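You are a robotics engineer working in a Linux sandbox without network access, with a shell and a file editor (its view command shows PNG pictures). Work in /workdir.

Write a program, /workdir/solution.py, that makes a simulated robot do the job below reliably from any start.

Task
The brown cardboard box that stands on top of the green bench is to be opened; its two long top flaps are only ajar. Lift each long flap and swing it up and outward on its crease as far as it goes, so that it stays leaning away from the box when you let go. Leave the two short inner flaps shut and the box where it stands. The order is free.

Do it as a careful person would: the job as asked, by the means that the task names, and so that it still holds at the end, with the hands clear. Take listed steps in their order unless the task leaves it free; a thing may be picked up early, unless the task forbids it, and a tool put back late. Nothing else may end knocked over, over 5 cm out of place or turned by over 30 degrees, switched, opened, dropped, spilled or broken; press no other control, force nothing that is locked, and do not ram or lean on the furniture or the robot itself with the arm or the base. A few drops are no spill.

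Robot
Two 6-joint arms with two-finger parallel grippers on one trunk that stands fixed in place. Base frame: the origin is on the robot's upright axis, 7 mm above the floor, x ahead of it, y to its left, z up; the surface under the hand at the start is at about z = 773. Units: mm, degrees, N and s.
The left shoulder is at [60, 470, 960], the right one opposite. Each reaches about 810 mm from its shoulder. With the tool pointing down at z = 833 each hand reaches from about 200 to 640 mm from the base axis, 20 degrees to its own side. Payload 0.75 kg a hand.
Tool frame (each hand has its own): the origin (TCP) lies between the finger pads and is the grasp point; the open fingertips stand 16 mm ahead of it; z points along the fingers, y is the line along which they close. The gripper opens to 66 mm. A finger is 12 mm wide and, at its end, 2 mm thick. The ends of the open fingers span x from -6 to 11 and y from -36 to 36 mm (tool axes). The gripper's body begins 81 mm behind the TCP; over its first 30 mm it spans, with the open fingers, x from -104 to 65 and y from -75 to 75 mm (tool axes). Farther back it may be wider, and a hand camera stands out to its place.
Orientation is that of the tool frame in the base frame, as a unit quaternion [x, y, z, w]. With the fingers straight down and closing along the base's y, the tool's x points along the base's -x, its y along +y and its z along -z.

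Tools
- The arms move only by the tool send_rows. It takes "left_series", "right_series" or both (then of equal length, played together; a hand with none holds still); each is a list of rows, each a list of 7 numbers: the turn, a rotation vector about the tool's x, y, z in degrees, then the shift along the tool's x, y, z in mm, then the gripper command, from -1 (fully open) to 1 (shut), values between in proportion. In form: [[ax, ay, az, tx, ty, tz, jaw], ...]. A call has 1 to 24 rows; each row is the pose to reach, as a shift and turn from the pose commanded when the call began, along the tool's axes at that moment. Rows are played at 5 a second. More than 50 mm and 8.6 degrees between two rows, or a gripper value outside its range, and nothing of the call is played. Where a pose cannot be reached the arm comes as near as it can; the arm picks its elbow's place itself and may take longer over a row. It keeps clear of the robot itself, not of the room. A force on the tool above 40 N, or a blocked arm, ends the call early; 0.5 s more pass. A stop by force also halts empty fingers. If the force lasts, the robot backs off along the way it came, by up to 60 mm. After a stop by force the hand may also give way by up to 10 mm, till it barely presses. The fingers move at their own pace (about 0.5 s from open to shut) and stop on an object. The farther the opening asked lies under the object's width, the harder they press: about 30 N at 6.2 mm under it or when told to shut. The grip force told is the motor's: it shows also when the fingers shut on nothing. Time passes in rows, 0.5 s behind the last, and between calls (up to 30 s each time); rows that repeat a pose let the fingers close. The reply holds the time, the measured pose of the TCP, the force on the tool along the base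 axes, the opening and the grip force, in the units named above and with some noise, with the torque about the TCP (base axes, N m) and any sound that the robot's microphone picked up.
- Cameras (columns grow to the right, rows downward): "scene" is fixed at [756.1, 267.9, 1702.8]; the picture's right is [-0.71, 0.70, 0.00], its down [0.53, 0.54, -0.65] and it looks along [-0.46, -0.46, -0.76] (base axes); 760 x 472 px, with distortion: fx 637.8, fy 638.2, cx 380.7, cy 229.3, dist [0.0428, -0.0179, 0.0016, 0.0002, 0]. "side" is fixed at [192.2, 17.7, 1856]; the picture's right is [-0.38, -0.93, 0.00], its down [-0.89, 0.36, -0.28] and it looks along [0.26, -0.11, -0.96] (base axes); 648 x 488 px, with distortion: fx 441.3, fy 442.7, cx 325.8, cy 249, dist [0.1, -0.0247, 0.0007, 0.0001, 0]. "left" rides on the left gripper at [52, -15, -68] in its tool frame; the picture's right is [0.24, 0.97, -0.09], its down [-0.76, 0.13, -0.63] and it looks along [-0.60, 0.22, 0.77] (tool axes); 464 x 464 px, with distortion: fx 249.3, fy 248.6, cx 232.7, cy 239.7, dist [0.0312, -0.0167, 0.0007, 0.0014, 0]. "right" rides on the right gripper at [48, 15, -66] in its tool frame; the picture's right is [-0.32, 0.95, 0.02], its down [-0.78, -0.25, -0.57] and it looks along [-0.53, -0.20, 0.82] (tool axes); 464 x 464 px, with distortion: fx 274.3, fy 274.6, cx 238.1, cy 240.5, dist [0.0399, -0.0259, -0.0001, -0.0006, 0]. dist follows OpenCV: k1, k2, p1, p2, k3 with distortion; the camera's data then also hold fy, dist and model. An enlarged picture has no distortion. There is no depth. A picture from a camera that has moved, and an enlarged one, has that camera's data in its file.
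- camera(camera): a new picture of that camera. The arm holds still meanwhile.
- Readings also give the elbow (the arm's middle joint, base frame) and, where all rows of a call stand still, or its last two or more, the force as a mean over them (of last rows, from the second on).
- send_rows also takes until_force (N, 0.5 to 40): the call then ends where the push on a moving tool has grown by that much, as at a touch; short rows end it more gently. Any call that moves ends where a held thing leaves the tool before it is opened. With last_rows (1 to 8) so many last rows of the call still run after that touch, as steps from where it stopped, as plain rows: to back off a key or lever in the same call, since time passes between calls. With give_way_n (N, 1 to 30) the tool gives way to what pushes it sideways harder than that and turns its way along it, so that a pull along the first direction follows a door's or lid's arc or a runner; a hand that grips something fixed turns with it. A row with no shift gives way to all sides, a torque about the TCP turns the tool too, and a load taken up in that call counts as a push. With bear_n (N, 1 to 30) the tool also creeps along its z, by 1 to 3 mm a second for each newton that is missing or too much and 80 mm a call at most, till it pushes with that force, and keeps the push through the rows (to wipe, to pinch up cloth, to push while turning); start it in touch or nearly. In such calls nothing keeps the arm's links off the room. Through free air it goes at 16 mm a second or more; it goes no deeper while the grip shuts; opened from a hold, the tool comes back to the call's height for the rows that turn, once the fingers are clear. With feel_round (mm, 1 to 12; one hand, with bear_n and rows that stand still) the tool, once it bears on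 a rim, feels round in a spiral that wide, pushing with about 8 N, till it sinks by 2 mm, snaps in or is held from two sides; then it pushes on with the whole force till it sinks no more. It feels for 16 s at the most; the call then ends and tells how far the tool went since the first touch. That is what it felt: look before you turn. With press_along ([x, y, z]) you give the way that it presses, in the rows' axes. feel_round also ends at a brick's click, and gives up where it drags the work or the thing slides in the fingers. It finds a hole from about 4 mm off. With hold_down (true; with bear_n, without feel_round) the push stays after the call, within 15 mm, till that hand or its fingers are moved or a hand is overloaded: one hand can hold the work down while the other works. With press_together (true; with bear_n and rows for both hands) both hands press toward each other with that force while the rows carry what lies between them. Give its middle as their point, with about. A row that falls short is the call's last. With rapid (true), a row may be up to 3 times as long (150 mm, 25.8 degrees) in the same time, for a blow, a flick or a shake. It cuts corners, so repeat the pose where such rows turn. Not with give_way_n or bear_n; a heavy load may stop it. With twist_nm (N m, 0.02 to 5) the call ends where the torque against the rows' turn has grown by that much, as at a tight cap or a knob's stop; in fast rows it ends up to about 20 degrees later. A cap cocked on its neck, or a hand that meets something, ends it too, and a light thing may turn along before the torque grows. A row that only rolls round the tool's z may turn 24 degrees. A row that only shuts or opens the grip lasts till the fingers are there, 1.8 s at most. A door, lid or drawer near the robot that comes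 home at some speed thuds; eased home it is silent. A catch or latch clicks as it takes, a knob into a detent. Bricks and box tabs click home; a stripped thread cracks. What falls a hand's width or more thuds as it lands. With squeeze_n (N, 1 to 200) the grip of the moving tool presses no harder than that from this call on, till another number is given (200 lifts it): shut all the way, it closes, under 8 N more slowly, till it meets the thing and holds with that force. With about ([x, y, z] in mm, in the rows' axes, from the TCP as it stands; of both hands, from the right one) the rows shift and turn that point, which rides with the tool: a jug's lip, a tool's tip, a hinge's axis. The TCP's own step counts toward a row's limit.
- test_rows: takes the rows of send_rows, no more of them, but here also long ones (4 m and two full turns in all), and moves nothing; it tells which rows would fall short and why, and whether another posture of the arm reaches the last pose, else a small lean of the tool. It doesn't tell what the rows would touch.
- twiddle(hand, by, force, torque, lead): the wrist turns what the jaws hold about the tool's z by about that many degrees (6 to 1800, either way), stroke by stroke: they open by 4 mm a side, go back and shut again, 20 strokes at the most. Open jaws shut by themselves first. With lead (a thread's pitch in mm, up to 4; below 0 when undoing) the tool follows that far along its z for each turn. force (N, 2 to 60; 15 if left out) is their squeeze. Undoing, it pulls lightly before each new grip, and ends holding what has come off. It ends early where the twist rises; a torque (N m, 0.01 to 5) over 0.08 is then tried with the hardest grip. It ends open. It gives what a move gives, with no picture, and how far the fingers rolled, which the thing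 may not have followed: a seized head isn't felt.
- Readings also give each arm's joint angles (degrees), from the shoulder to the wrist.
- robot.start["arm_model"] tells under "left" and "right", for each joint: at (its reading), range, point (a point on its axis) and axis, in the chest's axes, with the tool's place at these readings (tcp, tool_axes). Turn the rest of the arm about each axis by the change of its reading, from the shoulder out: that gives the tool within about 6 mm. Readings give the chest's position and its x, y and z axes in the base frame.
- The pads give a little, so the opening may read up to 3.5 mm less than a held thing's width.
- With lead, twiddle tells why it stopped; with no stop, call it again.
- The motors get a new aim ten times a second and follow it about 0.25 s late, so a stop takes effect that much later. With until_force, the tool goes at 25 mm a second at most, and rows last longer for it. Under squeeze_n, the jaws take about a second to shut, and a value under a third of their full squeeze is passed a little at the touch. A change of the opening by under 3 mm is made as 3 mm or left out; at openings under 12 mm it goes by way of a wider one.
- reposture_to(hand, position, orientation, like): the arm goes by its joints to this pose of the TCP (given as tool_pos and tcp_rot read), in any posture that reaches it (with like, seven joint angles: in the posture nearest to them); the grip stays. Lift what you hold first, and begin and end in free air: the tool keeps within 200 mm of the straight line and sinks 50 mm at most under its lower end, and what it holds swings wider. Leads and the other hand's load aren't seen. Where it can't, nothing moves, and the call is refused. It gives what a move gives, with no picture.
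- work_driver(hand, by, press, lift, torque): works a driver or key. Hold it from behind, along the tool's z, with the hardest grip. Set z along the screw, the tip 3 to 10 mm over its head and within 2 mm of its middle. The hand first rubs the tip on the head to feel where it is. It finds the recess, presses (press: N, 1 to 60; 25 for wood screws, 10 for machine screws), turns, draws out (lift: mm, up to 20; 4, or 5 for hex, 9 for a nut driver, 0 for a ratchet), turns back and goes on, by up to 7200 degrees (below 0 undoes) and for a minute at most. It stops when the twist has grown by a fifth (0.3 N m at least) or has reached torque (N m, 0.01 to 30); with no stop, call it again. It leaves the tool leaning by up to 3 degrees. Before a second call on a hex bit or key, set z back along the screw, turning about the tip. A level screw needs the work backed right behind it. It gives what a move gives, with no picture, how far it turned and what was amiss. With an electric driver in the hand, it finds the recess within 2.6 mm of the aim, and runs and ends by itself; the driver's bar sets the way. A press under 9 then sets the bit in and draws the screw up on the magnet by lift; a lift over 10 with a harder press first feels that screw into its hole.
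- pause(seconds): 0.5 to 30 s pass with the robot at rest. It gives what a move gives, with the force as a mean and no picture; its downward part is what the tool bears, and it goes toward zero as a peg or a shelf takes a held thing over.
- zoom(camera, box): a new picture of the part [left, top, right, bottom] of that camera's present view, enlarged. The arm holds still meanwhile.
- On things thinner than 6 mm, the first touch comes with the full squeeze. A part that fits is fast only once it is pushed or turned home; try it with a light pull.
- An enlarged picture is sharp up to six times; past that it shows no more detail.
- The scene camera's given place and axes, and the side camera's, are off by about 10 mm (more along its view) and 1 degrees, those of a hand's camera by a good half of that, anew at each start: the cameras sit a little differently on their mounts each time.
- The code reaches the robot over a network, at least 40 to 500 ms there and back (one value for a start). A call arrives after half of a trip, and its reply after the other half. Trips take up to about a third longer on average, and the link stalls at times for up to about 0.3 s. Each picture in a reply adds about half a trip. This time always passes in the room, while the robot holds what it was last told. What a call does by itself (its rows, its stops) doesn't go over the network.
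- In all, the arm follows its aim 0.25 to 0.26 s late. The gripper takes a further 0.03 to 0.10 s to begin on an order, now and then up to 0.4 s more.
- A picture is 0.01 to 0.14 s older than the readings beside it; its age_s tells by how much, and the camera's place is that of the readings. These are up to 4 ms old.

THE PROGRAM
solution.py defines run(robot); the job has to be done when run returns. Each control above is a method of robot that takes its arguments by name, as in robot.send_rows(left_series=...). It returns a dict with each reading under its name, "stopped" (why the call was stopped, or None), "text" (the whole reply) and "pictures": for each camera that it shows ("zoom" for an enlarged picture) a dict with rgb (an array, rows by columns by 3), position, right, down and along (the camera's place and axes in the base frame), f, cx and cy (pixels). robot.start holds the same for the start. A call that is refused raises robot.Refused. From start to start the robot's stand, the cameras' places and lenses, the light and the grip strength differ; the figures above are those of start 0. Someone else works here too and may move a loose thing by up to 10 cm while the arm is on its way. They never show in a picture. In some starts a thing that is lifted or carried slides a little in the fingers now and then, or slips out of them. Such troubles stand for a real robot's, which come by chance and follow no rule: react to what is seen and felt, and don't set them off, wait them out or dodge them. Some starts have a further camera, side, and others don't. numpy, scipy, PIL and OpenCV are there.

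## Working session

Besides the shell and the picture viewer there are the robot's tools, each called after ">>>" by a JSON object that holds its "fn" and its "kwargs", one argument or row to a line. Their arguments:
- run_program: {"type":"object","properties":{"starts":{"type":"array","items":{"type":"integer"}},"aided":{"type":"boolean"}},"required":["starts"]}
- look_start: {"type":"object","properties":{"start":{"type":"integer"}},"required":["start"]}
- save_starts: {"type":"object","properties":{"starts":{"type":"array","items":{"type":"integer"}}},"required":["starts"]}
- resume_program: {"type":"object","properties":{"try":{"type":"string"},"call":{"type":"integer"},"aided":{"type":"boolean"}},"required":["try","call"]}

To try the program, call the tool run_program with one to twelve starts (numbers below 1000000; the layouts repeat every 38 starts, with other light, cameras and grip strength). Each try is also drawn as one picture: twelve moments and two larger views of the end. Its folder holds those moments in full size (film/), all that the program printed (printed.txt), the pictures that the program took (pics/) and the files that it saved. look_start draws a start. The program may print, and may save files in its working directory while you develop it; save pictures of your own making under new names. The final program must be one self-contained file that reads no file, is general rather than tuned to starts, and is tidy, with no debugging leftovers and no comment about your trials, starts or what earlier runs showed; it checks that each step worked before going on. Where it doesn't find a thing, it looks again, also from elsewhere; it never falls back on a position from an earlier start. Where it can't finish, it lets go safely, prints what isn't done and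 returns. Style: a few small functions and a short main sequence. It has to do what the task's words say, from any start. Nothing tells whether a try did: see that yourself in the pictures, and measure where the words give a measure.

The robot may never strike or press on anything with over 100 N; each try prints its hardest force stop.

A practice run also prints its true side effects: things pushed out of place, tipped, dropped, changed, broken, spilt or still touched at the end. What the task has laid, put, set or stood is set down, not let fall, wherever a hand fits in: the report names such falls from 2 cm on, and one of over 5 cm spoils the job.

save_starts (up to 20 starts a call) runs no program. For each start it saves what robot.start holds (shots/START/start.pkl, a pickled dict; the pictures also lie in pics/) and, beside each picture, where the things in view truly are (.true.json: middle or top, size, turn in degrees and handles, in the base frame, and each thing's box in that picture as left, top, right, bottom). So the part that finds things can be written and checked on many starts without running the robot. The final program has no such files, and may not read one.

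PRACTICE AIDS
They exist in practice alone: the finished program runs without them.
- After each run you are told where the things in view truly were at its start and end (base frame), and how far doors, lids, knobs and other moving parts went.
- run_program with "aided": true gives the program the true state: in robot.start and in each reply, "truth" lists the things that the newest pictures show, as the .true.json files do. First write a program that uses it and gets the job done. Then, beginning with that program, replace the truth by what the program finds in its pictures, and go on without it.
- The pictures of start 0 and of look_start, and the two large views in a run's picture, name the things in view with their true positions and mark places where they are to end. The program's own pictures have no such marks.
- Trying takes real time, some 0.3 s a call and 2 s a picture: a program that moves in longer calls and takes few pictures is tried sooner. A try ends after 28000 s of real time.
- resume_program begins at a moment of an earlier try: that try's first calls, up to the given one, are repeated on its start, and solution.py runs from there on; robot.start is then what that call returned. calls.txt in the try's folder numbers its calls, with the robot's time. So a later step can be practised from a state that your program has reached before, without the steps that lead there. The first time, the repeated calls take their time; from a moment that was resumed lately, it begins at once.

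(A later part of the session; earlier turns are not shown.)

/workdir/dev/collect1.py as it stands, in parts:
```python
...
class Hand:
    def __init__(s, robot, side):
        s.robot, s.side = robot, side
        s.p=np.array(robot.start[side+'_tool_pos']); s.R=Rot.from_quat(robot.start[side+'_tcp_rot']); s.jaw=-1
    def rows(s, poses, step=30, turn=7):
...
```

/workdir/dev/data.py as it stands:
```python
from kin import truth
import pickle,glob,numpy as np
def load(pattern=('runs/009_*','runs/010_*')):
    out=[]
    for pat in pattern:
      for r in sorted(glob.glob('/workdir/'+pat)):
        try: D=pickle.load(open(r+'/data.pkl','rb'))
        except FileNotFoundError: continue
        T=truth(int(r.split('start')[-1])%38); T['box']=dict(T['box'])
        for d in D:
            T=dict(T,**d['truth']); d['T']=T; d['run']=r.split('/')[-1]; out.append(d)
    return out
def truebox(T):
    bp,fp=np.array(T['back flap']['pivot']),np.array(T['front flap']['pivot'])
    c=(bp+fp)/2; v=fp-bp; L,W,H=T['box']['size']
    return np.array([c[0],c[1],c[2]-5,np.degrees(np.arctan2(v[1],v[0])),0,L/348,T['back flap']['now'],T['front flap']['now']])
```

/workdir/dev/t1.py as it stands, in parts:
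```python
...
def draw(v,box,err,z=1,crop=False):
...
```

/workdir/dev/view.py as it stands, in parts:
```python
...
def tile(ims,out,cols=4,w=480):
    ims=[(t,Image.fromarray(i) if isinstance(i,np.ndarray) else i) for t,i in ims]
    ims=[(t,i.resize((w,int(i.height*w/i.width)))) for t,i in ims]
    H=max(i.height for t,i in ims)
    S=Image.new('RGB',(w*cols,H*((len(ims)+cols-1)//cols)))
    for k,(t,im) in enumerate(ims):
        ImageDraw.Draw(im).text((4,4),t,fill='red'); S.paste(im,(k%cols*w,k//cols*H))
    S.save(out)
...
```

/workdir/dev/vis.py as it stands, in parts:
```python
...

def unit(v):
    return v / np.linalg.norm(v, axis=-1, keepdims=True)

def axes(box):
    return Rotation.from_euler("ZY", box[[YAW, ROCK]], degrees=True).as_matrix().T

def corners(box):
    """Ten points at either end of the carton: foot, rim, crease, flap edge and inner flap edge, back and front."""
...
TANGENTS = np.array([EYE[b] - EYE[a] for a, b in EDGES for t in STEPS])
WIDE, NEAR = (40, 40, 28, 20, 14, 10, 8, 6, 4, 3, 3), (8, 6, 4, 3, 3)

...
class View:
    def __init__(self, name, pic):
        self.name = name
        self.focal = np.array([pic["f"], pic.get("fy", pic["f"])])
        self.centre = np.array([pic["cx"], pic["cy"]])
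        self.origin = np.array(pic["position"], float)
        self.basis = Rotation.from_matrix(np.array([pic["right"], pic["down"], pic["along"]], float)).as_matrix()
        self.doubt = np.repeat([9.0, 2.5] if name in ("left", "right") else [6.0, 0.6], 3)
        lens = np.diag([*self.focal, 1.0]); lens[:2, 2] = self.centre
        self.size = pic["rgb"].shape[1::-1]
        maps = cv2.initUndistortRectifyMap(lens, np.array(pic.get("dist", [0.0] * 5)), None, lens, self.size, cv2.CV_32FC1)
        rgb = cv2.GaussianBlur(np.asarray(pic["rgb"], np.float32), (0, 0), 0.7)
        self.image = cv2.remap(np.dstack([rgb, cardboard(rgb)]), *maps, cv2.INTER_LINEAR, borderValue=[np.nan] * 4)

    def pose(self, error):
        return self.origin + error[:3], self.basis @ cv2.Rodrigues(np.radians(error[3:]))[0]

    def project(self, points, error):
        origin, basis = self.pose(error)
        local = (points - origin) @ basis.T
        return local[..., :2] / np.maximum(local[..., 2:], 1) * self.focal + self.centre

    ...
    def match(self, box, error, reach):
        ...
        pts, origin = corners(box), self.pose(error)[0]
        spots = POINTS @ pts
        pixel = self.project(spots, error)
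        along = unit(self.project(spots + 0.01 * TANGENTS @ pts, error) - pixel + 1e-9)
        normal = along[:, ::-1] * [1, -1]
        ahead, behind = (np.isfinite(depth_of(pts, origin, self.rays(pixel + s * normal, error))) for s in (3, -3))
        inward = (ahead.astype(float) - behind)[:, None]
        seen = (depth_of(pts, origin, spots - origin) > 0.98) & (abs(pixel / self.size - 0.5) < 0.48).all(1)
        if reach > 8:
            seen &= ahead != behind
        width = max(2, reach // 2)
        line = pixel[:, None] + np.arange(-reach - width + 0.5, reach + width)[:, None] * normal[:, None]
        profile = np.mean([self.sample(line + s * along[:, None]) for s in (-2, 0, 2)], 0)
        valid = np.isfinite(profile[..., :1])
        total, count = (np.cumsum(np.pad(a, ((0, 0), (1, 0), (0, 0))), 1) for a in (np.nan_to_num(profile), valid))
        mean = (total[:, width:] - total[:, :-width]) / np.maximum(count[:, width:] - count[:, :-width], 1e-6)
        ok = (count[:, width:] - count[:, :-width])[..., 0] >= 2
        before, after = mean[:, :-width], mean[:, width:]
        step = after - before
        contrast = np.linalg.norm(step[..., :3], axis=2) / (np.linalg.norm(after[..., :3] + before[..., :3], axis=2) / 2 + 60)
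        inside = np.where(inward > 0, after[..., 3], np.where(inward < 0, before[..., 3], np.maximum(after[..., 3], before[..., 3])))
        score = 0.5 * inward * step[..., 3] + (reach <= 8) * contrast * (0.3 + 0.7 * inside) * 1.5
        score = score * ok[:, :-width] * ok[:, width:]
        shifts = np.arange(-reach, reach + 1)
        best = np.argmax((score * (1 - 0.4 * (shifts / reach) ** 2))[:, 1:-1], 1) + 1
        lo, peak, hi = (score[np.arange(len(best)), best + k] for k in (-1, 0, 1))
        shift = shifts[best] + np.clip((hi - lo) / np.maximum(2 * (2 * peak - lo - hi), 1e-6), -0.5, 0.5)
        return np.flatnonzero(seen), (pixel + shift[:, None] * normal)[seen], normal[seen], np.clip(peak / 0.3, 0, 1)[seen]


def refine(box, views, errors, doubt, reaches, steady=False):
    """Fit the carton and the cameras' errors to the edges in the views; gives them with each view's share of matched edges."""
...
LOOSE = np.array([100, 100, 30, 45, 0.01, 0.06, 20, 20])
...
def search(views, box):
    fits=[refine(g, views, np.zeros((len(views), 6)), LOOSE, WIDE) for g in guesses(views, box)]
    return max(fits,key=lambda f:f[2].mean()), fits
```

```bash
cd /workdir/dev && cat > t5.py <<'E'
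from t1 import *
np.set_printoptions(suppress=True,linewidth=200)
D=load(); drop=sys.argv[1:]
A=[];C=[]
for d in D:
    tb=truebox(d['T']); V=[View(c,p) for c,p in d['pics'].items() if c not in drop]; tag=d['tag']; names=[v.name for v in V]
    if tag=='ajar':
        (b,e,s),_=search(V,UNKNOWN); err=dict(zip(names,e)); print(d['run']); continue
    if 'done' in tag:
        b,e,s=refine(b,V,np.zeros((len(V),6)),LOOSE,WIDE); print('  done',np.round(b[BACK:]-tb[BACK:],1),np.round(s,2)); continue
    k=BACK if 'back' in tag else FRONT; w=d['work']
    tip=np.array(d['read'][w+'_tool_pos'])+16*Rotation.from_quat(d['read'][w+'_tcp_rot']).as_matrix()[:,2]
    if 'ready' in tag:
        b,e,s=refine(b,V,np.zeros((len(V),6)),LOOSE,WIDE); err=dict(zip(names,e)); v=V[names.index(w)]
        o,B=v.pose(err[w]); off=o+(v.basis@(tip-v.origin))@B-tip; b0=b.copy(); t0=tb.copy()
        print('  ',tag,w,np.round(b-tb,1),np.round(s,2),'off',np.round(off),np.round(err[w][3:],1)); continue
    th=float(tag.split()[-1])
    if th==35 or th==-10: b[k]=th
    b,e,s=refine(b,V,[err[n] for n in names],np.array([10,10,4,4,2,1e-4,15,15]),WIDE[2:],True)
    def polar(p):
        q=axes(b0)@(p-b0[:3]); q[0]=q[0]*(1 if k==FRONT else -1)-(134*b0[SCALE]-2); q[2]-=5
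        return np.degrees(np.arctan2(q[0],q[2])),np.hypot(q[0],q[2])-134*b0[SCALE]
    if th==35: ref=corners(b); C.append((k,tb[k]-polar(tip)[0],tb[k]-polar(tip+off)[0]))
    if th>=35:
        stir=np.linalg.norm(corners(b)-ref,axis=1)[[1,6,11,16]].max(); A.append(b[k]-tb[k])
        print('     ',th,'true',tb[k],d['T']['box']['tilt'],'err',np.round(b[k]-tb[k],1),'rock',np.round(b[ROCK],1),'stir',np.round(stir,1),np.round(s,2),'tip',np.round(polar(tip)),np.round(polar(tip+off)))
print(np.mean(A),np.std(A),np.abs(A).max()); C=np.array(C)
for k in(BACK,FRONT): print(C[C[:,0]==k].mean(0),C[C[:,0]==k].std(0))
E
python3 t5.py > t5.txt; tail -130 t5.txt
```

```text
      47.0 true 58.4 0 err 0.1 rock 0.0 stir 1.5 [0.74] tip [ 50. -37.] [ 55. -30.]
      51.0 true 60.0 1 err 0.6 rock -0.6 stir 3.9 [0.74] tip [ 54. -37.] [ 58. -30.]
      55.0 true 60.0 3 err 0.5 rock -2.6 stir 14.5 [0.73] tip [ 58. -36.] [ 62. -29.]
   front flap ready right [ 7.6 -7.5  5.1  0.1 -2.6 -0.  -2.1  0.7] [0.72 0.68 0.82 0.68] off [-10.   2.  -0.] [ 2.9  1.3 -4.5]
      35.0 true 37.5 0 err 0.1 rock 0.1 stir 0.0 [0.53 0.87 0.86] tip [ 40. -46.] [ 34. -52.]
      51.0 true 57.4 0 err -1.0 rock -1.4 stir 5.4 [0.74] tip [ 59. -45.] [ 55. -53.]
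      55.0 true 60.0 0 err -0.6 rock -1.4 stir 6.0 [0.74] tip [ 63. -43.] [ 59. -51.]
      59.0 true 60.0 0 err -0.1 rock -1.3 stir 55.3 [0.77] tip [ 66. -43.] [ 63. -52.]
      63.0 true 60.0 2 err 0.2 rock 0.1 stir 57.4 [0.79] tip [ 69. -41.] [ 67. -50.]
  done [-0.2  0.9] [0.82 0.88 0.88 0.88]
010_start12
   back flap ready left [-1.4  5.2  1.6 -0.2 -0.   0.   0.   1. ] [0.67 0.77 0.7  0.68] off [-6.  5. -9.] [-4.  -1.7  2.8]
      35.0 true 47.5 0 err 0.2 rock -0.1 stir 0.0 [0.62 0.75 0.63] tip [ 34. -44.] [ 40. -48.]
      43.0 true 56.5 0 err -0.7 rock -0.5 stir 3.5 [0.69] tip [ 44. -44.] [ 50. -45.]
      47.0 true 60.0 0 err -0.6 rock -0.5 stir 3.5 [0.69] tip [ 47. -43.] [ 54. -44.]
      51.0 true 60.0 2 err -0.3 rock -2.4 stir 12.6 [0.69] tip [ 52. -42.] [ 58. -42.]
   front flap ready right [ 1.8  2.2 -2.8 -0.  -2.4  0.  -1.5  1.1] [0.8  0.73 0.7  0.41] off [14.  1. 10.] [-1.   3.9  1.8]
      35.0 true 39.8 0 err -0.3 rock -1.9 stir 0.0 [0.87 0.83 0.76] tip [ 39. -46.] [ 42. -29.]
      55.0 true 60.0 0 err -0.5 rock -2.0 stir 1.1 [0.88] tip [ 62. -44.] [ 61. -27.]
      59.0 true 60.0 2 err -0.4 rock -0.6 stir 8.5 [0.88] tip [ 65. -43.] [ 64. -26.]
  done [-0.7 -0.2] [0.88 0.72 0.85 0.82]
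010_start13
   back flap ready right [13.5 -4.6  7.3  0.5  0.   0.   0.   0.8] [0.81 0.84 0.77 0.67] off [  1.  -4. -12.] [ 2.7  2.4 -1.9]
      35.0 true 43.9 0 err 2.5 rock 0.1 stir 0.0 [0.72 0.72 0.85] tip [ 42. -32.] [ 46. -40.]
      51.0 true 60.0 0 err -0.0 rock -0.2 stir 2.9 [0.81] tip [ 58. -27.] [ 63. -33.]
      55.0 true 60.0 2 err 0.4 rock -1.7 stir 10.4 [0.82] tip [ 60. -26.] [ 66. -32.]
   front flap ready left [11.8 -6.5  3.   0.4 -1.7  0.  -1.6  1. ] [0.81 0.81 0.82 0.74] off [18. 12. 14.] [ 1.5  4.1 -2.5]
      35.0 true 38.4 0 err -1.2 rock -0.8 stir 0.0 [0.84 0.87 0.8 ] tip [ 35. -48.] [ 39. -25.]
      55.0 true 58.6 0 err -14.9 rock -1.2 stir 1.6 [0.82] tip [ 60. -49.] [ 59. -25.]
      59.0 true 60.0 0 err -0.6 rock -0.9 stir 1.5 [0.85] tip [ 62. -47.] [ 61. -23.]
      63.0 true 60.0 3 err 0.3 rock 1.5 stir 14.3 [0.85] tip [ 67. -47.] [ 65. -23.]
  done [ 1.7 -0.8] [0.78 0.84 0.86 0.88]
010_start14
   back flap ready right [-1.8  3.1 -6.1 -0.6  0.   0.  -0.3  0.4] [0.86 0.81 0.78 0.66] off [ 2. -3. -8.] [-1.   2.5 -0.9]
      35.0 true 31.5 0 err 5.3 rock 0.2 stir 0.0 [0.68 0.6  0.73] tip [ 26. -16.] [ 27. -24.]
      67.0 true 58.3 0 err -0.2 rock 0.1 stir 2.6 [0.83] tip [ 54. -22.] [ 57. -28.]
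      71.0 true 60.0 0 err -0.1 rock -0.1 stir 2.9 [0.83] tip [ 56. -22.] [ 59. -28.]
      75.0 true 60.0 2 err 0.1 rock -1.7 stir 10.5 [0.83] tip [ 58. -22.] [ 62. -27.]
   front flap ready left [ 7.6  4.  -6.5 -0.1 -1.7  0.  -1.6  0.2] [0.82 0.68 0.76 0.72] off [-8. -0. -5.] [-4.4  3.8  3.9]
      35.0 true 34.9 0 err -1.7 rock -0.8 stir 0.0 [0.81 0.74 0.77] tip [ 33. -36.] [ 30. -44.]
      55.0 true 60.0 0 err -0.7 rock -0.8 stir 1.5 [0.74] tip [ 55. -39.] [ 54. -48.]
      59.0 true 60.0 2 err 0.2 rock 0.8 stir 9.0 [0.75] tip [ 58. -37.] [ 57. -46.]
  done [0.6 0.1] [0.81 0.81 0.78 0.83]
010_start15
   back flap ready left [-1.   2.4 11.8  0.2  0.  -0.  -0.3  0.8] [0.77 0.79 0.78 0.66] off [-6. -3. -3.] [-0.6  0.3  2.3]
      35.0 true 41.9 0 err 0.9 rock -0.4 stir 0.0 [0.71 0.77 0.77] tip [ 39. -47.] [ 43. -45.]
      51.0 true 58.8 0 err -1.0 rock -0.4 stir 1.2 [0.72] tip [ 58. -42.] [ 62. -39.]
      55.0 true 60.0 0 err -0.4 rock -0.6 stir 2.0 [0.73] tip [ 61. -42.] [ 64. -38.]
      59.0 true 60.0 3 err 0.1 rock -2.1 stir 10.2 [0.72] tip [ 64. -40.] [ 68. -36.]
   front flap ready right [ 1.9  4.2 10.7  0.2 -2.1 -0.  -1.4  1.2] [0.8  0.79 0.8  0.63] off [2. 6. 5.] [-0.6 -0.4  1.7]
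      35.0 true 35.4 0 err 1.5 rock -1.0 stir 0.0 [0.75 0.87 0.72] tip [ 41. -36.] [ 40. -32.]
      59.0 true 59.1 0 err -14.3 rock -1.3 stir 1.2 [0.74] tip [ 67. -35.] [ 65. -32.]
      63.0 true 60.0 1 err -1.0 rock -0.5 stir 4.1 [0.84] tip [ 70. -34.] [ 68. -31.]
      67.0 true 60.0 3 err -0.4 rock 1.7 stir 16.3 [0.81] tip [ 74. -33.] [ 72. -30.]
  done [ 1.3 -2.3] [0.83 0.71 0.8  0.81]
010_start17
   back flap ready left [-1.9  3.9 -5.5  0.1 -0.   0.  -0.   0.6] [0.84 0.86 0.82 0.7 ] off [-2.  7.  2.] [ 1.  -3.2  1. ]
      35.0 true 39.6 0 err 0.4 rock -0.2 stir 0.0 [0.77 0.73 0.79] tip [ 34. -36.] [ 34. -33.]
      55.0 true 58.7 0 err -0.1 rock -0.1 stir 1.6 [0.83] tip [ 55. -34.] [ 55. -31.]
      59.0 true 60.0 1 err 0.3 rock -0.8 stir 5.0 [0.83] tip [ 58. -34.] [ 57. -31.]
      63.0 true 60.0 2 err 0.5 rock -2.2 stir 12.3 [0.85] tip [ 61. -33.] [ 60. -30.]
   front flap ready left [ 5.4  2.9 -8.5  0.1 -2.2  0.  -2.4  0.8] [0.83 0.78 0.81 0.71] off [1. 7. 2.] [ 1.9 -0.9  0.1]
      35.0 true 34.5 0 err -1.5 rock -1.0 stir 0.0 [0.81 0.82 0.78] tip [ 31. -27.] [ 31. -25.]
      59.0 true 58.3 0 err 0.1 rock -1.1 stir 5.0 [0.85] tip [ 55. -33.] [ 54. -31.]
      63.0 true 60.0 1 err 0.9 rock -0.3 stir 4.2 [0.84] tip [ 58. -33.] [ 57. -31.]
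      67.0 true 60.0 3 err 1.3 rock 1.7 stir 12.2 [0.84] tip [ 62. -33.] [ 61. -32.]
  done [ 0.5 -1.2] [0.78 0.84 0.84 0.84]
010_start18
   back flap ready right [-2.2 -4.2  4.2 -0.1 -0.   0.   0.1  0.4] [0.8  0.77 0.84 0.45] off [-0. -3. -5.] [ 1.2  0.3 -0.6]
      35.0 true 45.2 0 err -0.4 rock -0.5 stir 0.0 [0.82 0.67 0.75] tip [ 37. -44.] [ 39. -47.]
      47.0 true 58.4 0 err -0.8 rock -0.3 stir 0.9 [0.84] tip [ 51. -42.] [ 53. -44.]
      51.0 true 60.0 1 err -0.6 rock -0.8 stir 3.4 [0.84] tip [ 53. -41.] [ 56. -43.]
      55.0 true 60.0 3 err -0.4 rock -3.0 stir 15.4 [0.84] tip [ 58. -40.] [ 60. -42.]
   front flap ready left [ 5.2 -4.3  1.  -0.1 -3.   0.  -3.2  1.6] [0.79 0.76 0.8  0.73] off [ 3.  2. 11.] [ 0.7  2.3 -0.1]
      35.0 true 39.8 0 err 0.8 rock -1.8 stir 0.0 [0.77 0.84 0.77] tip [ 41. -44.] [ 39. -33.]
      51.0 true 56.4 0 err -1.0 rock -2.2 stir 1.9 [0.85] tip [ 59. -44.] [ 55. -35.]
      55.0 true 60.0 0 err -0.8 rock -2.2 stir 1.9 [0.85] tip [ 63. -42.] [ 59. -34.]
      59.0 true 60.0 1 err -0.7 rock -0.9 stir 7.3 [0.85] tip [ 66. -40.] [ 61. -32.]
  done [-1.1  0. ] [0.85 0.85 0.88 0.85]
010_start5
   back flap ready left [ 6.7 -1.5  3.5 -0.2 -0.  -0.   0.2  0.8] [0.77 0.81 0.79 0.41] off [ -1.   3. -11.] [-3.1  0.7  1.4]
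      35.0 true 49.5 0 err 0.5 rock -0.2 stir 0.0 [0.76 0.81 0.68] tip [ 41. -37.] [ 47. -44.]
      43.0 true 58.2 0 err 0.3 rock -0.3 stir 1.2 [0.78] tip [ 50. -35.] [ 56. -40.]
      47.0 true 60.0 1 err 0.8 rock -0.7 stir 3.7 [0.77] tip [ 53. -33.] [ 59. -38.]
      51.0 true 60.0 3 err 0.8 rock -3.0 stir 15.2 [0.78] tip [ 57. -32.] [ 64. -37.]
   front flap ready right [13.5  1.9  2.2 -0.2 -3.  -0.  -2.5  1.3] [0.82 0.68 0.73 0.7 ] off [ 1. 10. -2.] [ 3.1  2.9 -0.8]
      35.0 true 38.2 0 err 1.2 rock -1.4 stir 0.0 [0.79 0.83 0.77] tip [ 37. -46.] [ 38. -47.]
      55.0 true 60.0 0 err -0.6 rock -1.9 stir 2.5 [0.86] tip [ 61. -46.] [ 62. -46.]
      59.0 true 60.0 1 err -0.2 rock -1.0 stir 5.2 [0.87] tip [ 64. -44.] [ 65. -44.]
      63.0 true 60.0 4 err 0.3 rock 1.8 stir 20.3 [0.86] tip [ 68. -44.] [ 70. -44.]
  done [ 0.9 -1.2] [0.88 0.85 0.83 0.85]
010_start7
   back flap ready left [-3.  -2.2  4.2  0.   0.   0.   0.2  0.4] [0.82 0.81 0.87 0.71] off [-7. -3. -2.] [-2.3  0.5  2.5]
      35.0 true 42.6 0 err 1.2 rock 0.3 stir 0.0 [0.77 0.81 0.79] tip [ 33. -46.] [ 38. -44.]
      51.0 true 59.5 0 err 0.4 rock -0.2 stir 4.9 [0.81] tip [ 51. -46.] [ 55. -41.]
      55.0 true 60.0 1 err 0.9 rock -1.3 stir 9.8 [0.8] tip [ 54. -45.] [ 58. -40.]
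      59.0 true 60.0 3 err 1.2 rock -2.7 stir 18.1 [0.8] tip [ 58. -44.] [ 61. -39.]
   front flap ready left [ 0.7 -1.1  5.9 -0.4 -2.7  0.  -1.9  1.5] [0.82 0.65 0.76 0.68] off [-2. -6. -0.] [-3.   2.2  2.8]
      35.0 true 39.4 0 err 4.9 rock -2.1 stir 0.0 [0.87 0.73 0.66] tip [ 44. -47.] [ 43. -50.]
      51.0 true 57.5 0 err -1.6 rock -2.1 stir 1.2 [0.89] tip [ 62. -45.] [ 61. -48.]
      55.0 true 60.0 0 err -1.3 rock -2.1 stir 1.5 [0.89] tip [ 65. -43.] [ 64. -46.]
      59.0 true 60.0 2 err 0.2 rock 0.0 stir 13.2 [0.88] tip [ 69. -42.] [ 68. -45.]
  done [-0.7  1. ] [0.78 0.89 0.87 0.83]
010_start8
   back flap ready left [ 2.2  1.7  4.1  0.3  0.  -0.   0.2  0.7] [0.86 0.75 0.76 0.72] off [ 1.  4. -2.] [-2.3 -0.   0. ]
      35.0 true 42.5 0 err 0.9 rock -0.1 stir 0.0 [0.84 0.72 0.77] tip [ 38. -39.] [ 39. -41.]
      51.0 true 58.8 0 err -0.6 rock -0.3 stir 1.5 [0.87] tip [ 55. -36.] [ 56. -38.]
      55.0 true 60.0 1 err -0.2 rock -0.8 stir 3.6 [0.86] tip [ 58. -34.] [ 59. -36.]
      59.0 true 60.0 3 err 0.1 rock -2.6 stir 13.3 [0.86] tip [ 61. -34.] [ 62. -35.]
   front flap ready right [ 5.3  2.2  3.3  0.2 -2.6 -0.  -2.3  1.4] [0.86 0.69 0.74 0.75] off [ 8. -7.  7.] [-0.1  4.9  3.3]
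      35.0 true 40.9 0 err 3.4 rock -1.7 stir 0.0 [0.85 0.77 0.72] tip [ 43. -41.] [ 44. -31.]
      55.0 true 59.5 0 err 0.1 rock -1.7 stir 0.5 [0.9] tip [ 64. -40.] [ 63. -29.]
      59.0 true 60.0 1 err 0.2 rock -0.6 stir 5.8 [0.9] tip [ 67. -39.] [ 66. -28.]
      63.0 true 60.0 4 err 0.7 rock 1.5 stir 17.8 [0.9] tip [ 72. -38.] [ 70. -27.]
  done [ 0.7 -0.7] [0.91 0.87 0.82 0.84]
010_start9
   back flap ready right [-7.4 -3.8 -2.   0.   0.  -0.  -0.5  0.4] [0.78 0.73 0.78 0.64] off [12. -9. 11.] [-5.6  2.2  2. ]
      35.0 true 29.3 0 err -0.1 rock -0.1 stir 0.0 [0.78 0.67 0.68] tip [ 31. -38.] [ 22. -34.]
      67.0 true 57.9 0 err -1.0 rock -0.2 stir 1.6 [0.81] tip [ 63. -36.] [ 53. -40.]
      71.0 true 60.0 0 err -0.9 rock -0.2 stir 1.7 [0.81] tip [ 65. -35.] [ 56. -40.]
      75.0 true 60.0 2 err -0.4 rock -1.8 stir 8.8 [0.81] tip [ 68. -34.] [ 59. -40.]
   front flap ready left [-0.6 -3.1 -1.1  0.4 -1.8 -0.  -0.7  0.6] [0.81 0.72 0.73 0.71] off [-1.  8. 11.] [ 2.4 -1.3 -3.8]
      35.0 true 39.8 0 err 0.4 rock -1.2 stir 0.0 [0.84 0.8  0.78] tip [ 42. -33.] [ 38. -25.]
      55.0 true 59.3 0 err -0.7 rock -1.2 stir 0.6 [0.83] tip [ 62. -32.] [ 57. -27.]
      59.0 true 60.0 0 err 0.0 rock -1.4 stir 22.5 [0.86] tip [ 65. -30.] [ 59. -25.]
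      63.0 true 60.0 2 err 0.3 rock 0.0 stir 30.0 [0.85] tip [ 68. -29.] [ 63. -25.]
  done [-0.2  0.4] [0.85 0.88 0.88 0.82]
-0.9613592622507127 6.0620376569901575 41.25877640278658
[6.         5.51356875 3.1205657 ] [0.         5.11513092 2.85038676]
[7.         0.3789995  0.04078624] [0.         3.54046793 2.95919058]
```

```bash
cd /workdir/dev && cat > t6.py <<'E'
from t1 import *
np.set_printoptions(suppress=True,linewidth=200)
D=load(('runs/010_*',)); ims=[]
for d in D:
    tb=truebox(d['T']); V=[View(c,p) for c,p in d['pics'].items()]; tag=d['tag']; names=[v.name for v in V]
    if 'ready' not in tag: continue
    w=d['work']; i=names.index(w)
    tip=np.array(d['read'][w+'_tool_pos'])+16*Rotation.from_quat(d['read'][w+'_tcp_rot']).as_matrix()[:,2]
    res=[]
    for k in range(6):
        e0=np.zeros((len(V),6)); 
        if k: e0[i,3:]=np.random.randn(3)*2.5
        b,e,s=refine(tb,V,e0,LOOSE,WIDE); v=V[i]; o,B=v.pose(e[i]); off=o+(v.basis@(tip-v.origin))@B-tip
        res.append(np.r_[off,s[i]*100])
        if k==0: ims.append((f"{d['run']} {tag} {s[i]:.2f}",draw(v,b,e[i])[:330]))
    print(d['run'],tag,' '.join(str(np.round(r).astype(int)) for r in res))
tile(ims,'a.png',4,464)
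E
python3 t6.py
```

```text
010_start1 back flap ready [ 5 -2  7 73] [ 5 -2  7 73] [ 5 -2  7 73] [ 5 -2  7 73] [ 5 -2  7 73] [ 5 -2  7 73]
010_start1 front flap ready [-3  6 -9 74] [-3  6 -9 74] [-3  6 -9 74] [-3  6 -9 74] [-3  6 -9 74] [-3  6 -9 74]
010_start11 back flap ready [-10  -3  -3  72] [-10  -3  -3  72] [-10  -3  -3  72] [-10  -3  -3  72] [-10  -3  -3  72] [-10  -3  -3  72]
010_start11 front flap ready [-13   3  -1  67] [-13   3  -1  67] [-13   3  -1  67] [-13   3  -1  67] [-13   3  -1  67] [-13   3  -1  67]
010_start12 back flap ready [-6  5 -9 68] [-6  5 -9 68] [-6  5 -9 68] [-6  5 -9 68] [-6  5 -9 68] [-6  5 -9 68]
010_start12 front flap ready [ 9 -1  8 43] [ 9 -1  8 43] [ 9 -1  8 43] [ 9 -1  8 43] [ 9 -1  8 43] [ 9 -1  8 43]
010_start13 back flap ready [ 1 -7 -8 65] [ 1 -7 -8 64] [ 1 -7 -8 65] [ 1 -7 -8 65] [ 1 -7 -8 65] [ 1 -7 -8 65]
010_start13 front flap ready [17 11 12 72] [17 11 12 72] [17 11 12 72] [17 11 12 72] [17 11 12 72] [17 11 12 72]
010_start14 back flap ready [ 2 -3 -8 66] [ 2 -3 -8 65] [ 2 -3 -8 66] [ 2 -3 -8 66] [ 2 -3 -8 66] [ 2 -3 -8 66]
010_start14 front flap ready [-9 -2 -6 70] [-9 -2 -6 70] [-9 -2 -6 70] [-9 -2 -6 70] [-9 -2 -6 70] [-9 -2 -6 70]
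010_start15 back flap ready [-6 -3 -4 67] [-6 -3 -4 67] [-6 -3 -4 67] [-6 -3 -4 67] [-6 -3 -4 67] [-6 -3 -4 67]
010_start15 front flap ready [-2  5  3 60] [-2  5  3 60] [-2  5  3 60] [-2  5  3 60] [-2  5  3 60] [-2  5  3 60]
010_start17 back flap ready [-2  7  2 70] [-2  7  2 70] [-2  7  2 70] [-2  7  2 70] [-2  7  2 70] [-2  7  2 70]
010_start17 front flap ready [-1  6  2 71] [-1  6  2 71] [-1  6  2 71] [-1  6  2 71] [-1  6  2 71] [-1  6  2 71]
010_start18 back flap ready [ 0 -3 -5 45] [ 0 -3 -5 45] [ 0 -3 -5 45] [ 0 -3 -5 45] [ 0 -3 -5 45] [ 0 -3 -5 45]
010_start18 front flap ready [-2  0 10 72] [-2  0 10 72] [-2  0 10 72] [-2  0 10 72] [-2  0 10 72] [-2  0 10 72]
010_start5 back flap ready [ -1   3 -11  41] [ -1   3 -11  41] [ -1   3 -11  41] [ -1   3 -11  40] [ -2   3 -11  40] [ -1   3 -11  41]
010_start5 front flap ready [-4  8 -5 70] [-4  8 -5 70] [-4  8 -5 70] [-4  8 -5 70] [-4  8 -5 70] [-4  8 -5 70]
010_start7 back flap ready [-7 -3 -2 71] [-7 -3 -2 71] [-7 -3 -2 71] [-7 -3 -2 71] [-7 -3 -2 71] [-7 -3 -2 71]
010_start7 front flap ready [-6 -5 -5 69] [-6 -5 -5 69] [-6 -5 -5 69] [-6 -5 -5 69] [-6 -5 -5 69] [-6 -5 -5 69]
010_start8 back flap ready [ 1  4 -2 73] [ 1  4 -2 73] [ 1  4 -2 73] [ 1  4 -2 73] [ 1  4 -2 73] [ 1  4 -2 73]
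010_start8 front flap ready [ 4 -7  4 74] [ 4 -7  4 74] [ 4 -7  4 74] [ 4 -7  4 74] [ 4 -7  4 74] [ 4 -7  4 74]
010_start9 back flap ready [12 -9 11 64] [12 -9 11 64] [12 -9 11 64] [12 -9 11 65] [12 -9 11 64] [12 -9 11 64]
010_start9 front flap ready [-3  4 10 71] [-3  4 10 71] [-3  4 10 71] [-3  4 10 71] [-3  4 10 71] [-3  4 10 71]
```

View /workdir/dev/a.png

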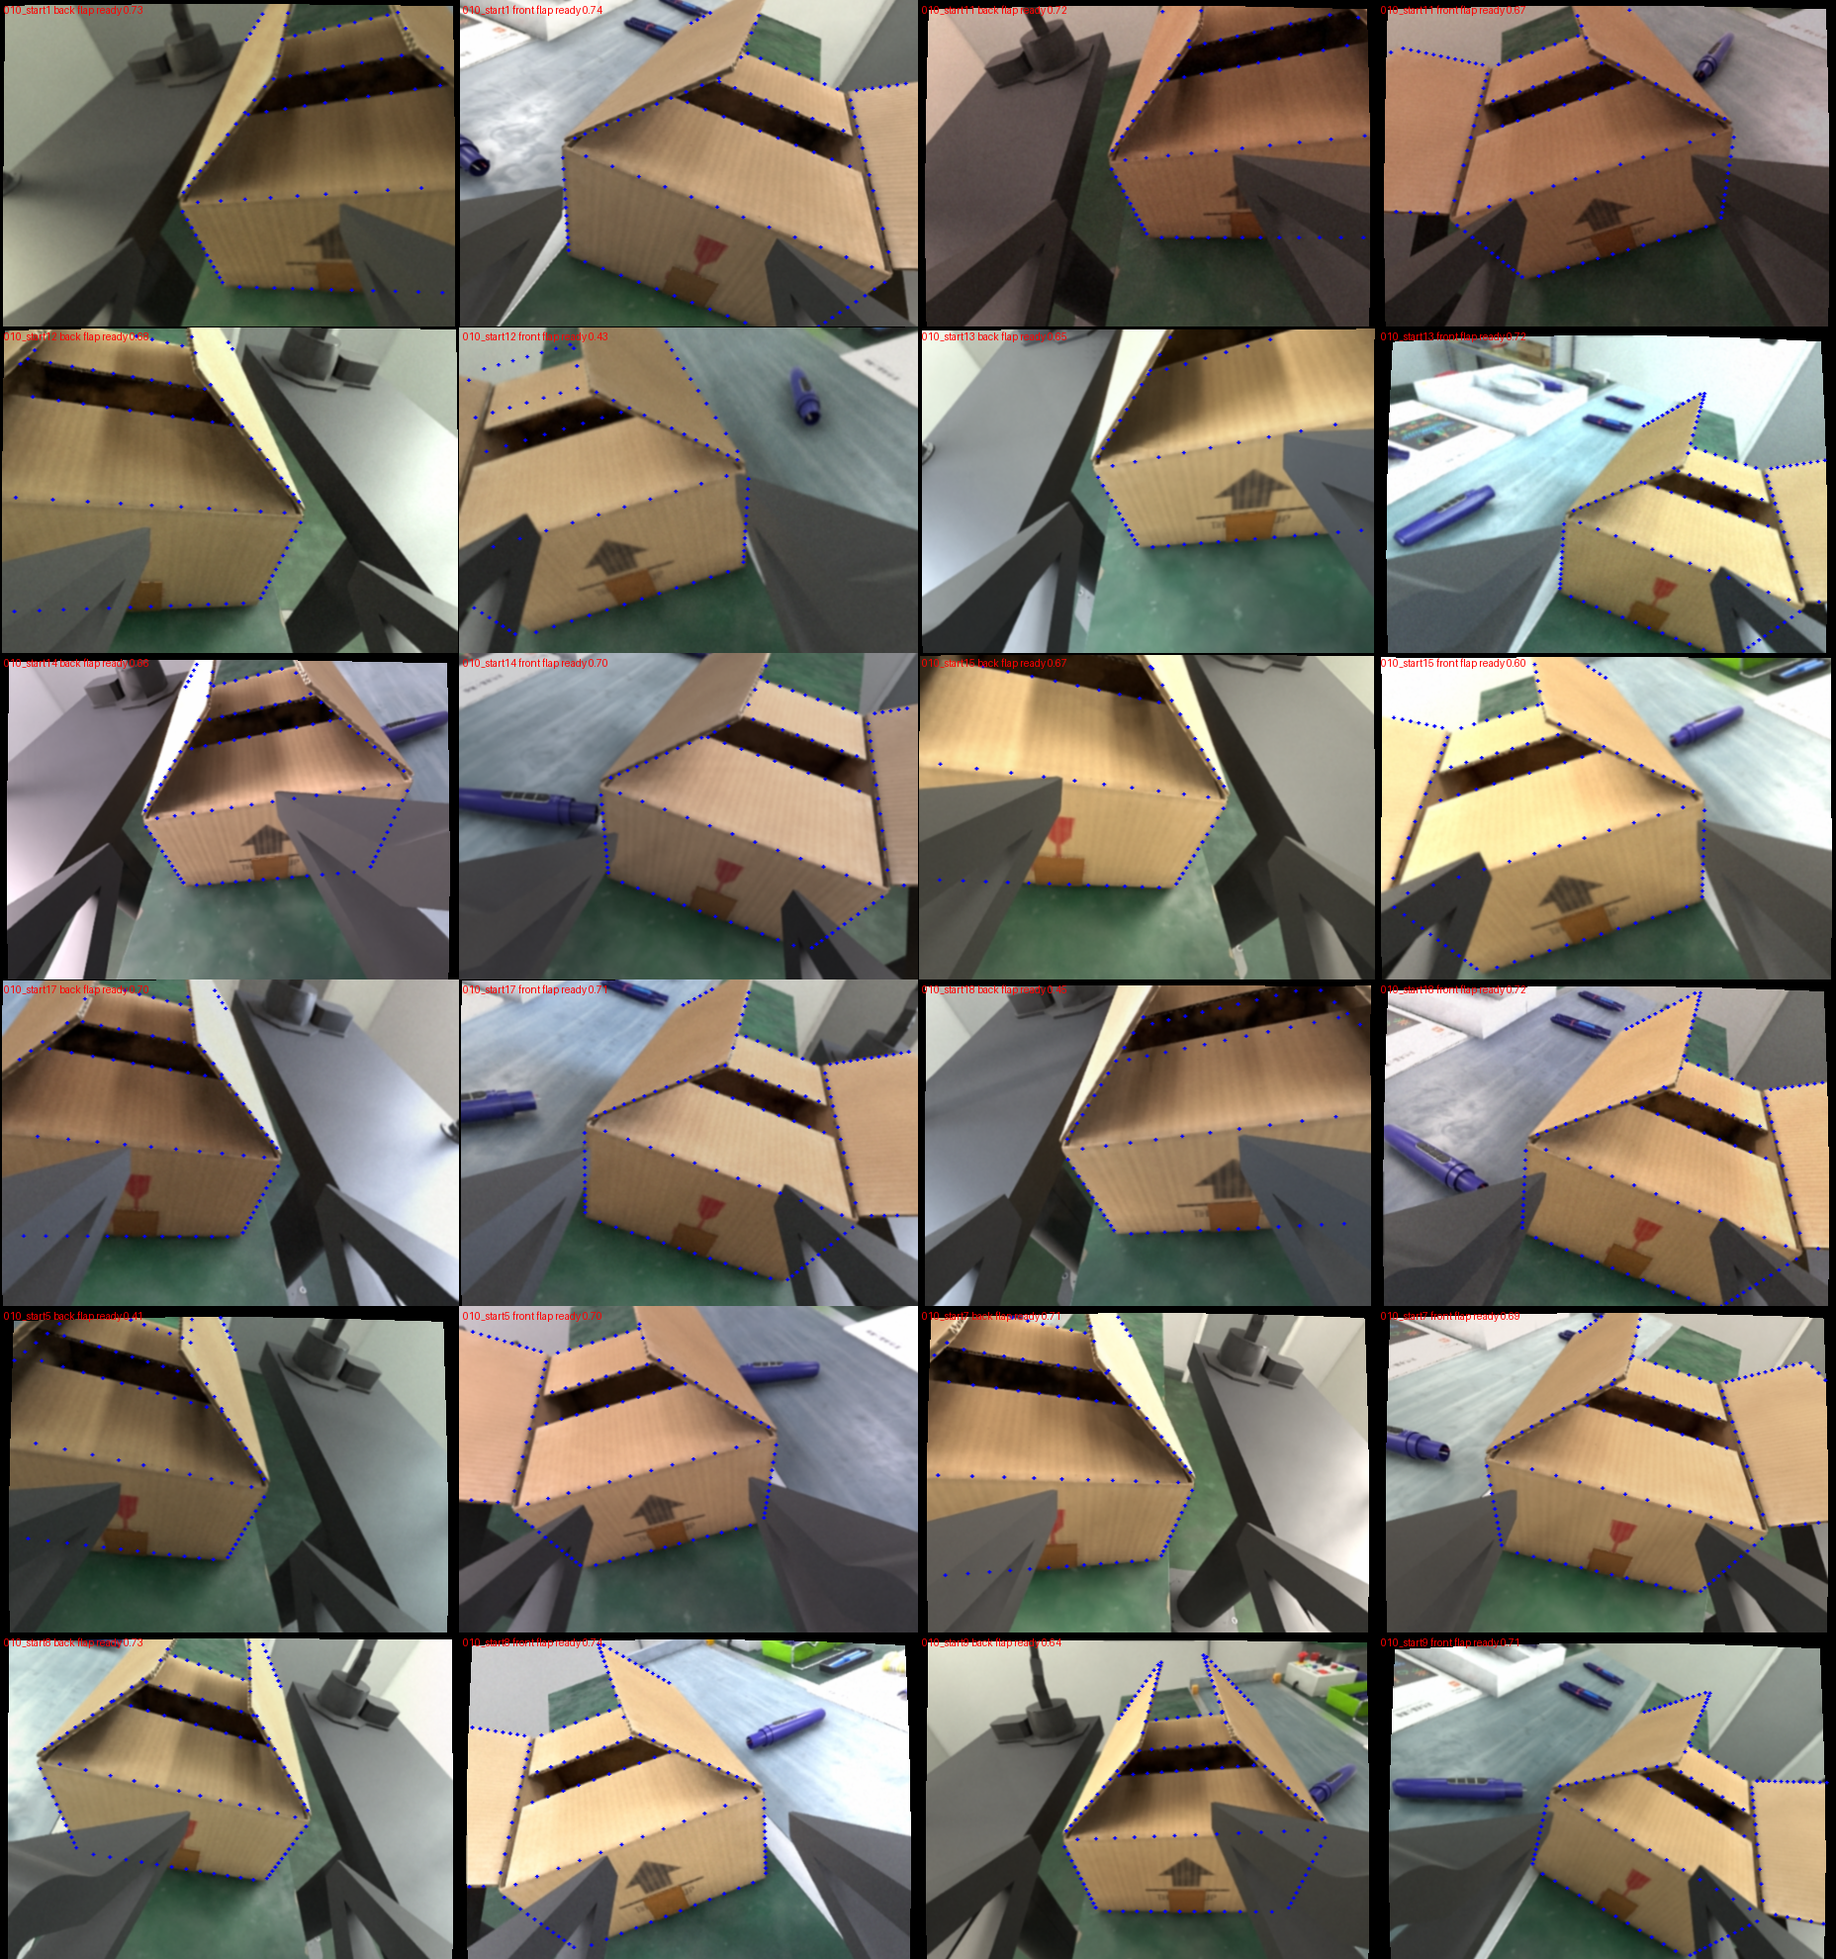

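```bash
cd /workdir/dev && python3 - <<'E'
s=open('vis.py').read()
s=s.replace("if reach > 8:","if reach > OPT['inner']:").replace("(reach <= 8)","(reach <= OPT['inner'])")
s=s.replace("def unit(v):","OPT=dict(inner=8,mask=False)\ndef unit(v):")
s=s.replace("def __init__(self, name, pic):","def __init__(self, name, pic, reading=None):")
s=s.replace("""borderValue=[np.nan] * 4)

    def pose""","""borderValue=[np.nan] * 4)
        if OPT['mask'] and name in ("left", "right"):
            tool = Rotation.from_quat(reading[name + "_tcp_rot"])
            for side in (1, -1):
                outline = self.project(reading[name + "_tool_pos"] + tool.apply(FINGER * [1, side, 1]), np.zeros(6))
                cv2.fillConvexPoly(self.image, cv2.convexHull(outline.astype(np.int32)), [np.nan] * 4)

    def pose""")
s=s.replace("WIDE, NEAR","FINGER = np.array([(x, y, z) for z, xs, ys in ((20, (-10, 12), (28, 42)), (-55, (-28, 28), (28, 65))) for x in xs for y in ys], float)\nWIDE, NEAR")
open('vis.py','w').write(s)
E
cat > t6.py <<'E'
from t1 import *
np.set_printoptions(suppress=True,linewidth=200)
D=load(); ims=[]
for mask in (0,1):
 for inner in (8,14,20,28):
  OPT.update(inner=inner,mask=mask); S=[]; S2=[]
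  for d in D:
    tag=d['tag']
    if 'ready' not in tag: continue
    tb=truebox(d['T']); V=[View(c,p,d['read']) for c,p in d['pics'].items()];  names=[v.name for v in V]
    w=d['work']; i=names.index(w)
    b,e,s=refine(tb+np.r_[5,-5,5,.5,0,.01,1,1],V,np.zeros((len(V),6)),LOOSE,WIDE); v=V[i]; S.append(s[i]); S2+=list(np.delete(s,i))
    if mask and inner==14 and d['run'][:3]=='010': ims.append((f"{d['run']} {tag} {s[i]:.2f}",draw(v,b,e[i])[:330]))
  print(mask,inner,np.round(np.sort(S)[:8],2),np.round(np.sort(S2)[:4],2))
tile(ims,'a.png',6,300)
E
python3 t6.py
```

```text
0 8 [0.32 0.39 0.42 0.43 0.44 0.45 0.55 0.55] [0.65 0.67 0.69 0.7 ]
0 14 [0.32 0.4  0.51 0.52 0.52 0.57 0.6  0.61] [0.65 0.67 0.69 0.7 ]
0 20 [0.31 0.39 0.39 0.52 0.52 0.57 0.59 0.6 ] [0.65 0.67 0.69 0.7 ]
0 28 [0.3  0.39 0.39 0.51 0.52 0.59 0.6  0.61] [0.65 0.67 0.69 0.7 ]
1 8 [0.17 0.29 0.31 0.42 0.42 0.51 0.52 0.52] [0.6  0.62 0.63 0.66]
1 14 [0.17 0.29 0.32 0.44 0.49 0.51 0.52 0.54] [0.59 0.62 0.63 0.66]
1 20 [0.19 0.29 0.34 0.37 0.51 0.51 0.52 0.54] [0.59 0.62 0.63 0.66]
1 28 [0.29 0.32 0.37 0.5  0.51 0.51 0.52 0.54] [0.59 0.62 0.63 0.66]
```

View /workdir/dev/a.png

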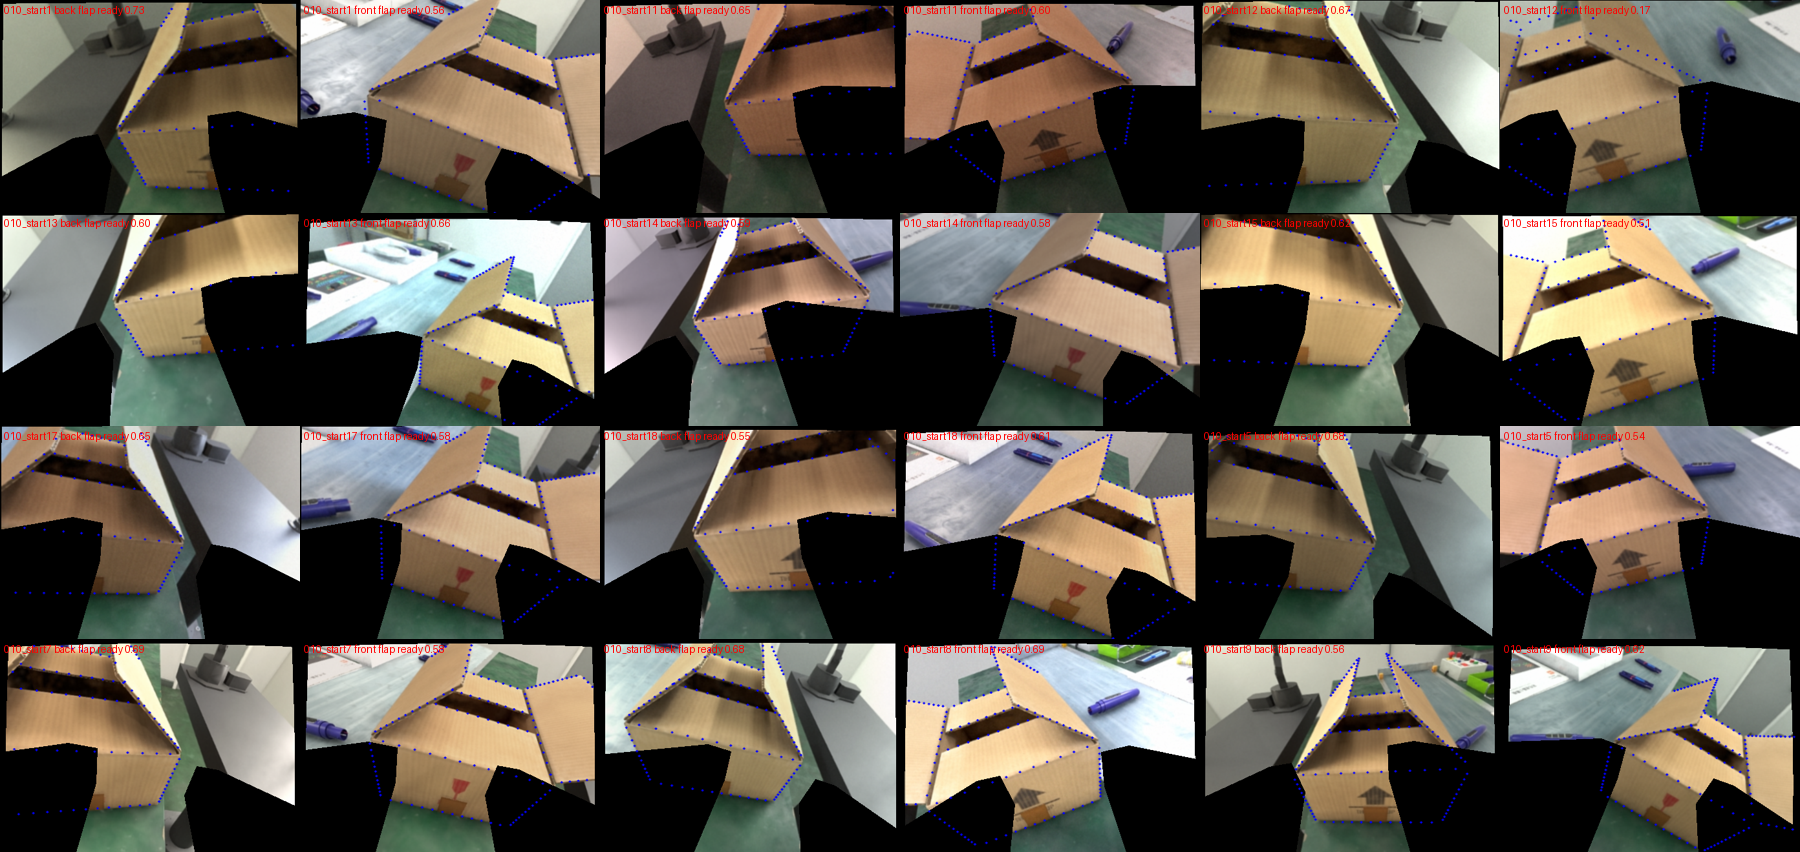

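```bash
cd /workdir/dev && cat > t7.py <<'E'
from t1 import *
np.set_printoptions(suppress=True,linewidth=200)
D=load(); ims=[]; OPT.update(inner=14)
for d in D:
    tag=d['tag']
    if 'ready' not in tag: continue
    tb=truebox(d['T']); V=[View(c,p,d['read']) for c,p in d['pics'].items()];  names=[v.name for v in V]
    w=d['work']; i=names.index(w)
    b,e,s=refine(tb+np.r_[5,-5,5,.5,0,.01,1,1],V,np.zeros((len(V),6)),LOOSE,WIDE); v=V[i]
    if s[i]<0.53 or d['run']=='010_start12':
        print(d['run'],tag,np.round(e[i],1))
        ims+=[(f"{d['run']} {tag} {s[i]:.2f}",draw(v,b,e[i])[:330]),('zero',draw(v,b,e[i]*0)[:330]),('',np.dstack([np.nan_to_num(v.image[:330,:,3]*255).astype(np.uint8)]*3))]
tile(ims,'a.png',3,464)
E
python3 t7.py
```

```text
009_start0 back flap ready [-7.6 -2.1 -3.8  2.9 -3.3 -4. ]
009_start0 front flap ready [-0.3 -8.1 -0.2  0.5 -0.8 -1.2]
009_start10 back flap ready [-5.8 -5.6  0.2  2.5 -1.5 -2.1]
009_start10 front flap ready [ 5.1 -2.1  6.2 -1.2 -2.6 -3. ]
009_start16 back flap ready [ 1.8 -1.2 -2.3 -0.4  0.1 -1.4]
010_start12 back flap ready [-0.6 -1.4 -5.6 -4.  -1.7  2.8]
010_start12 front flap ready [  6.3 -12.2  11.6  -3.4   1.4   1. ]
```

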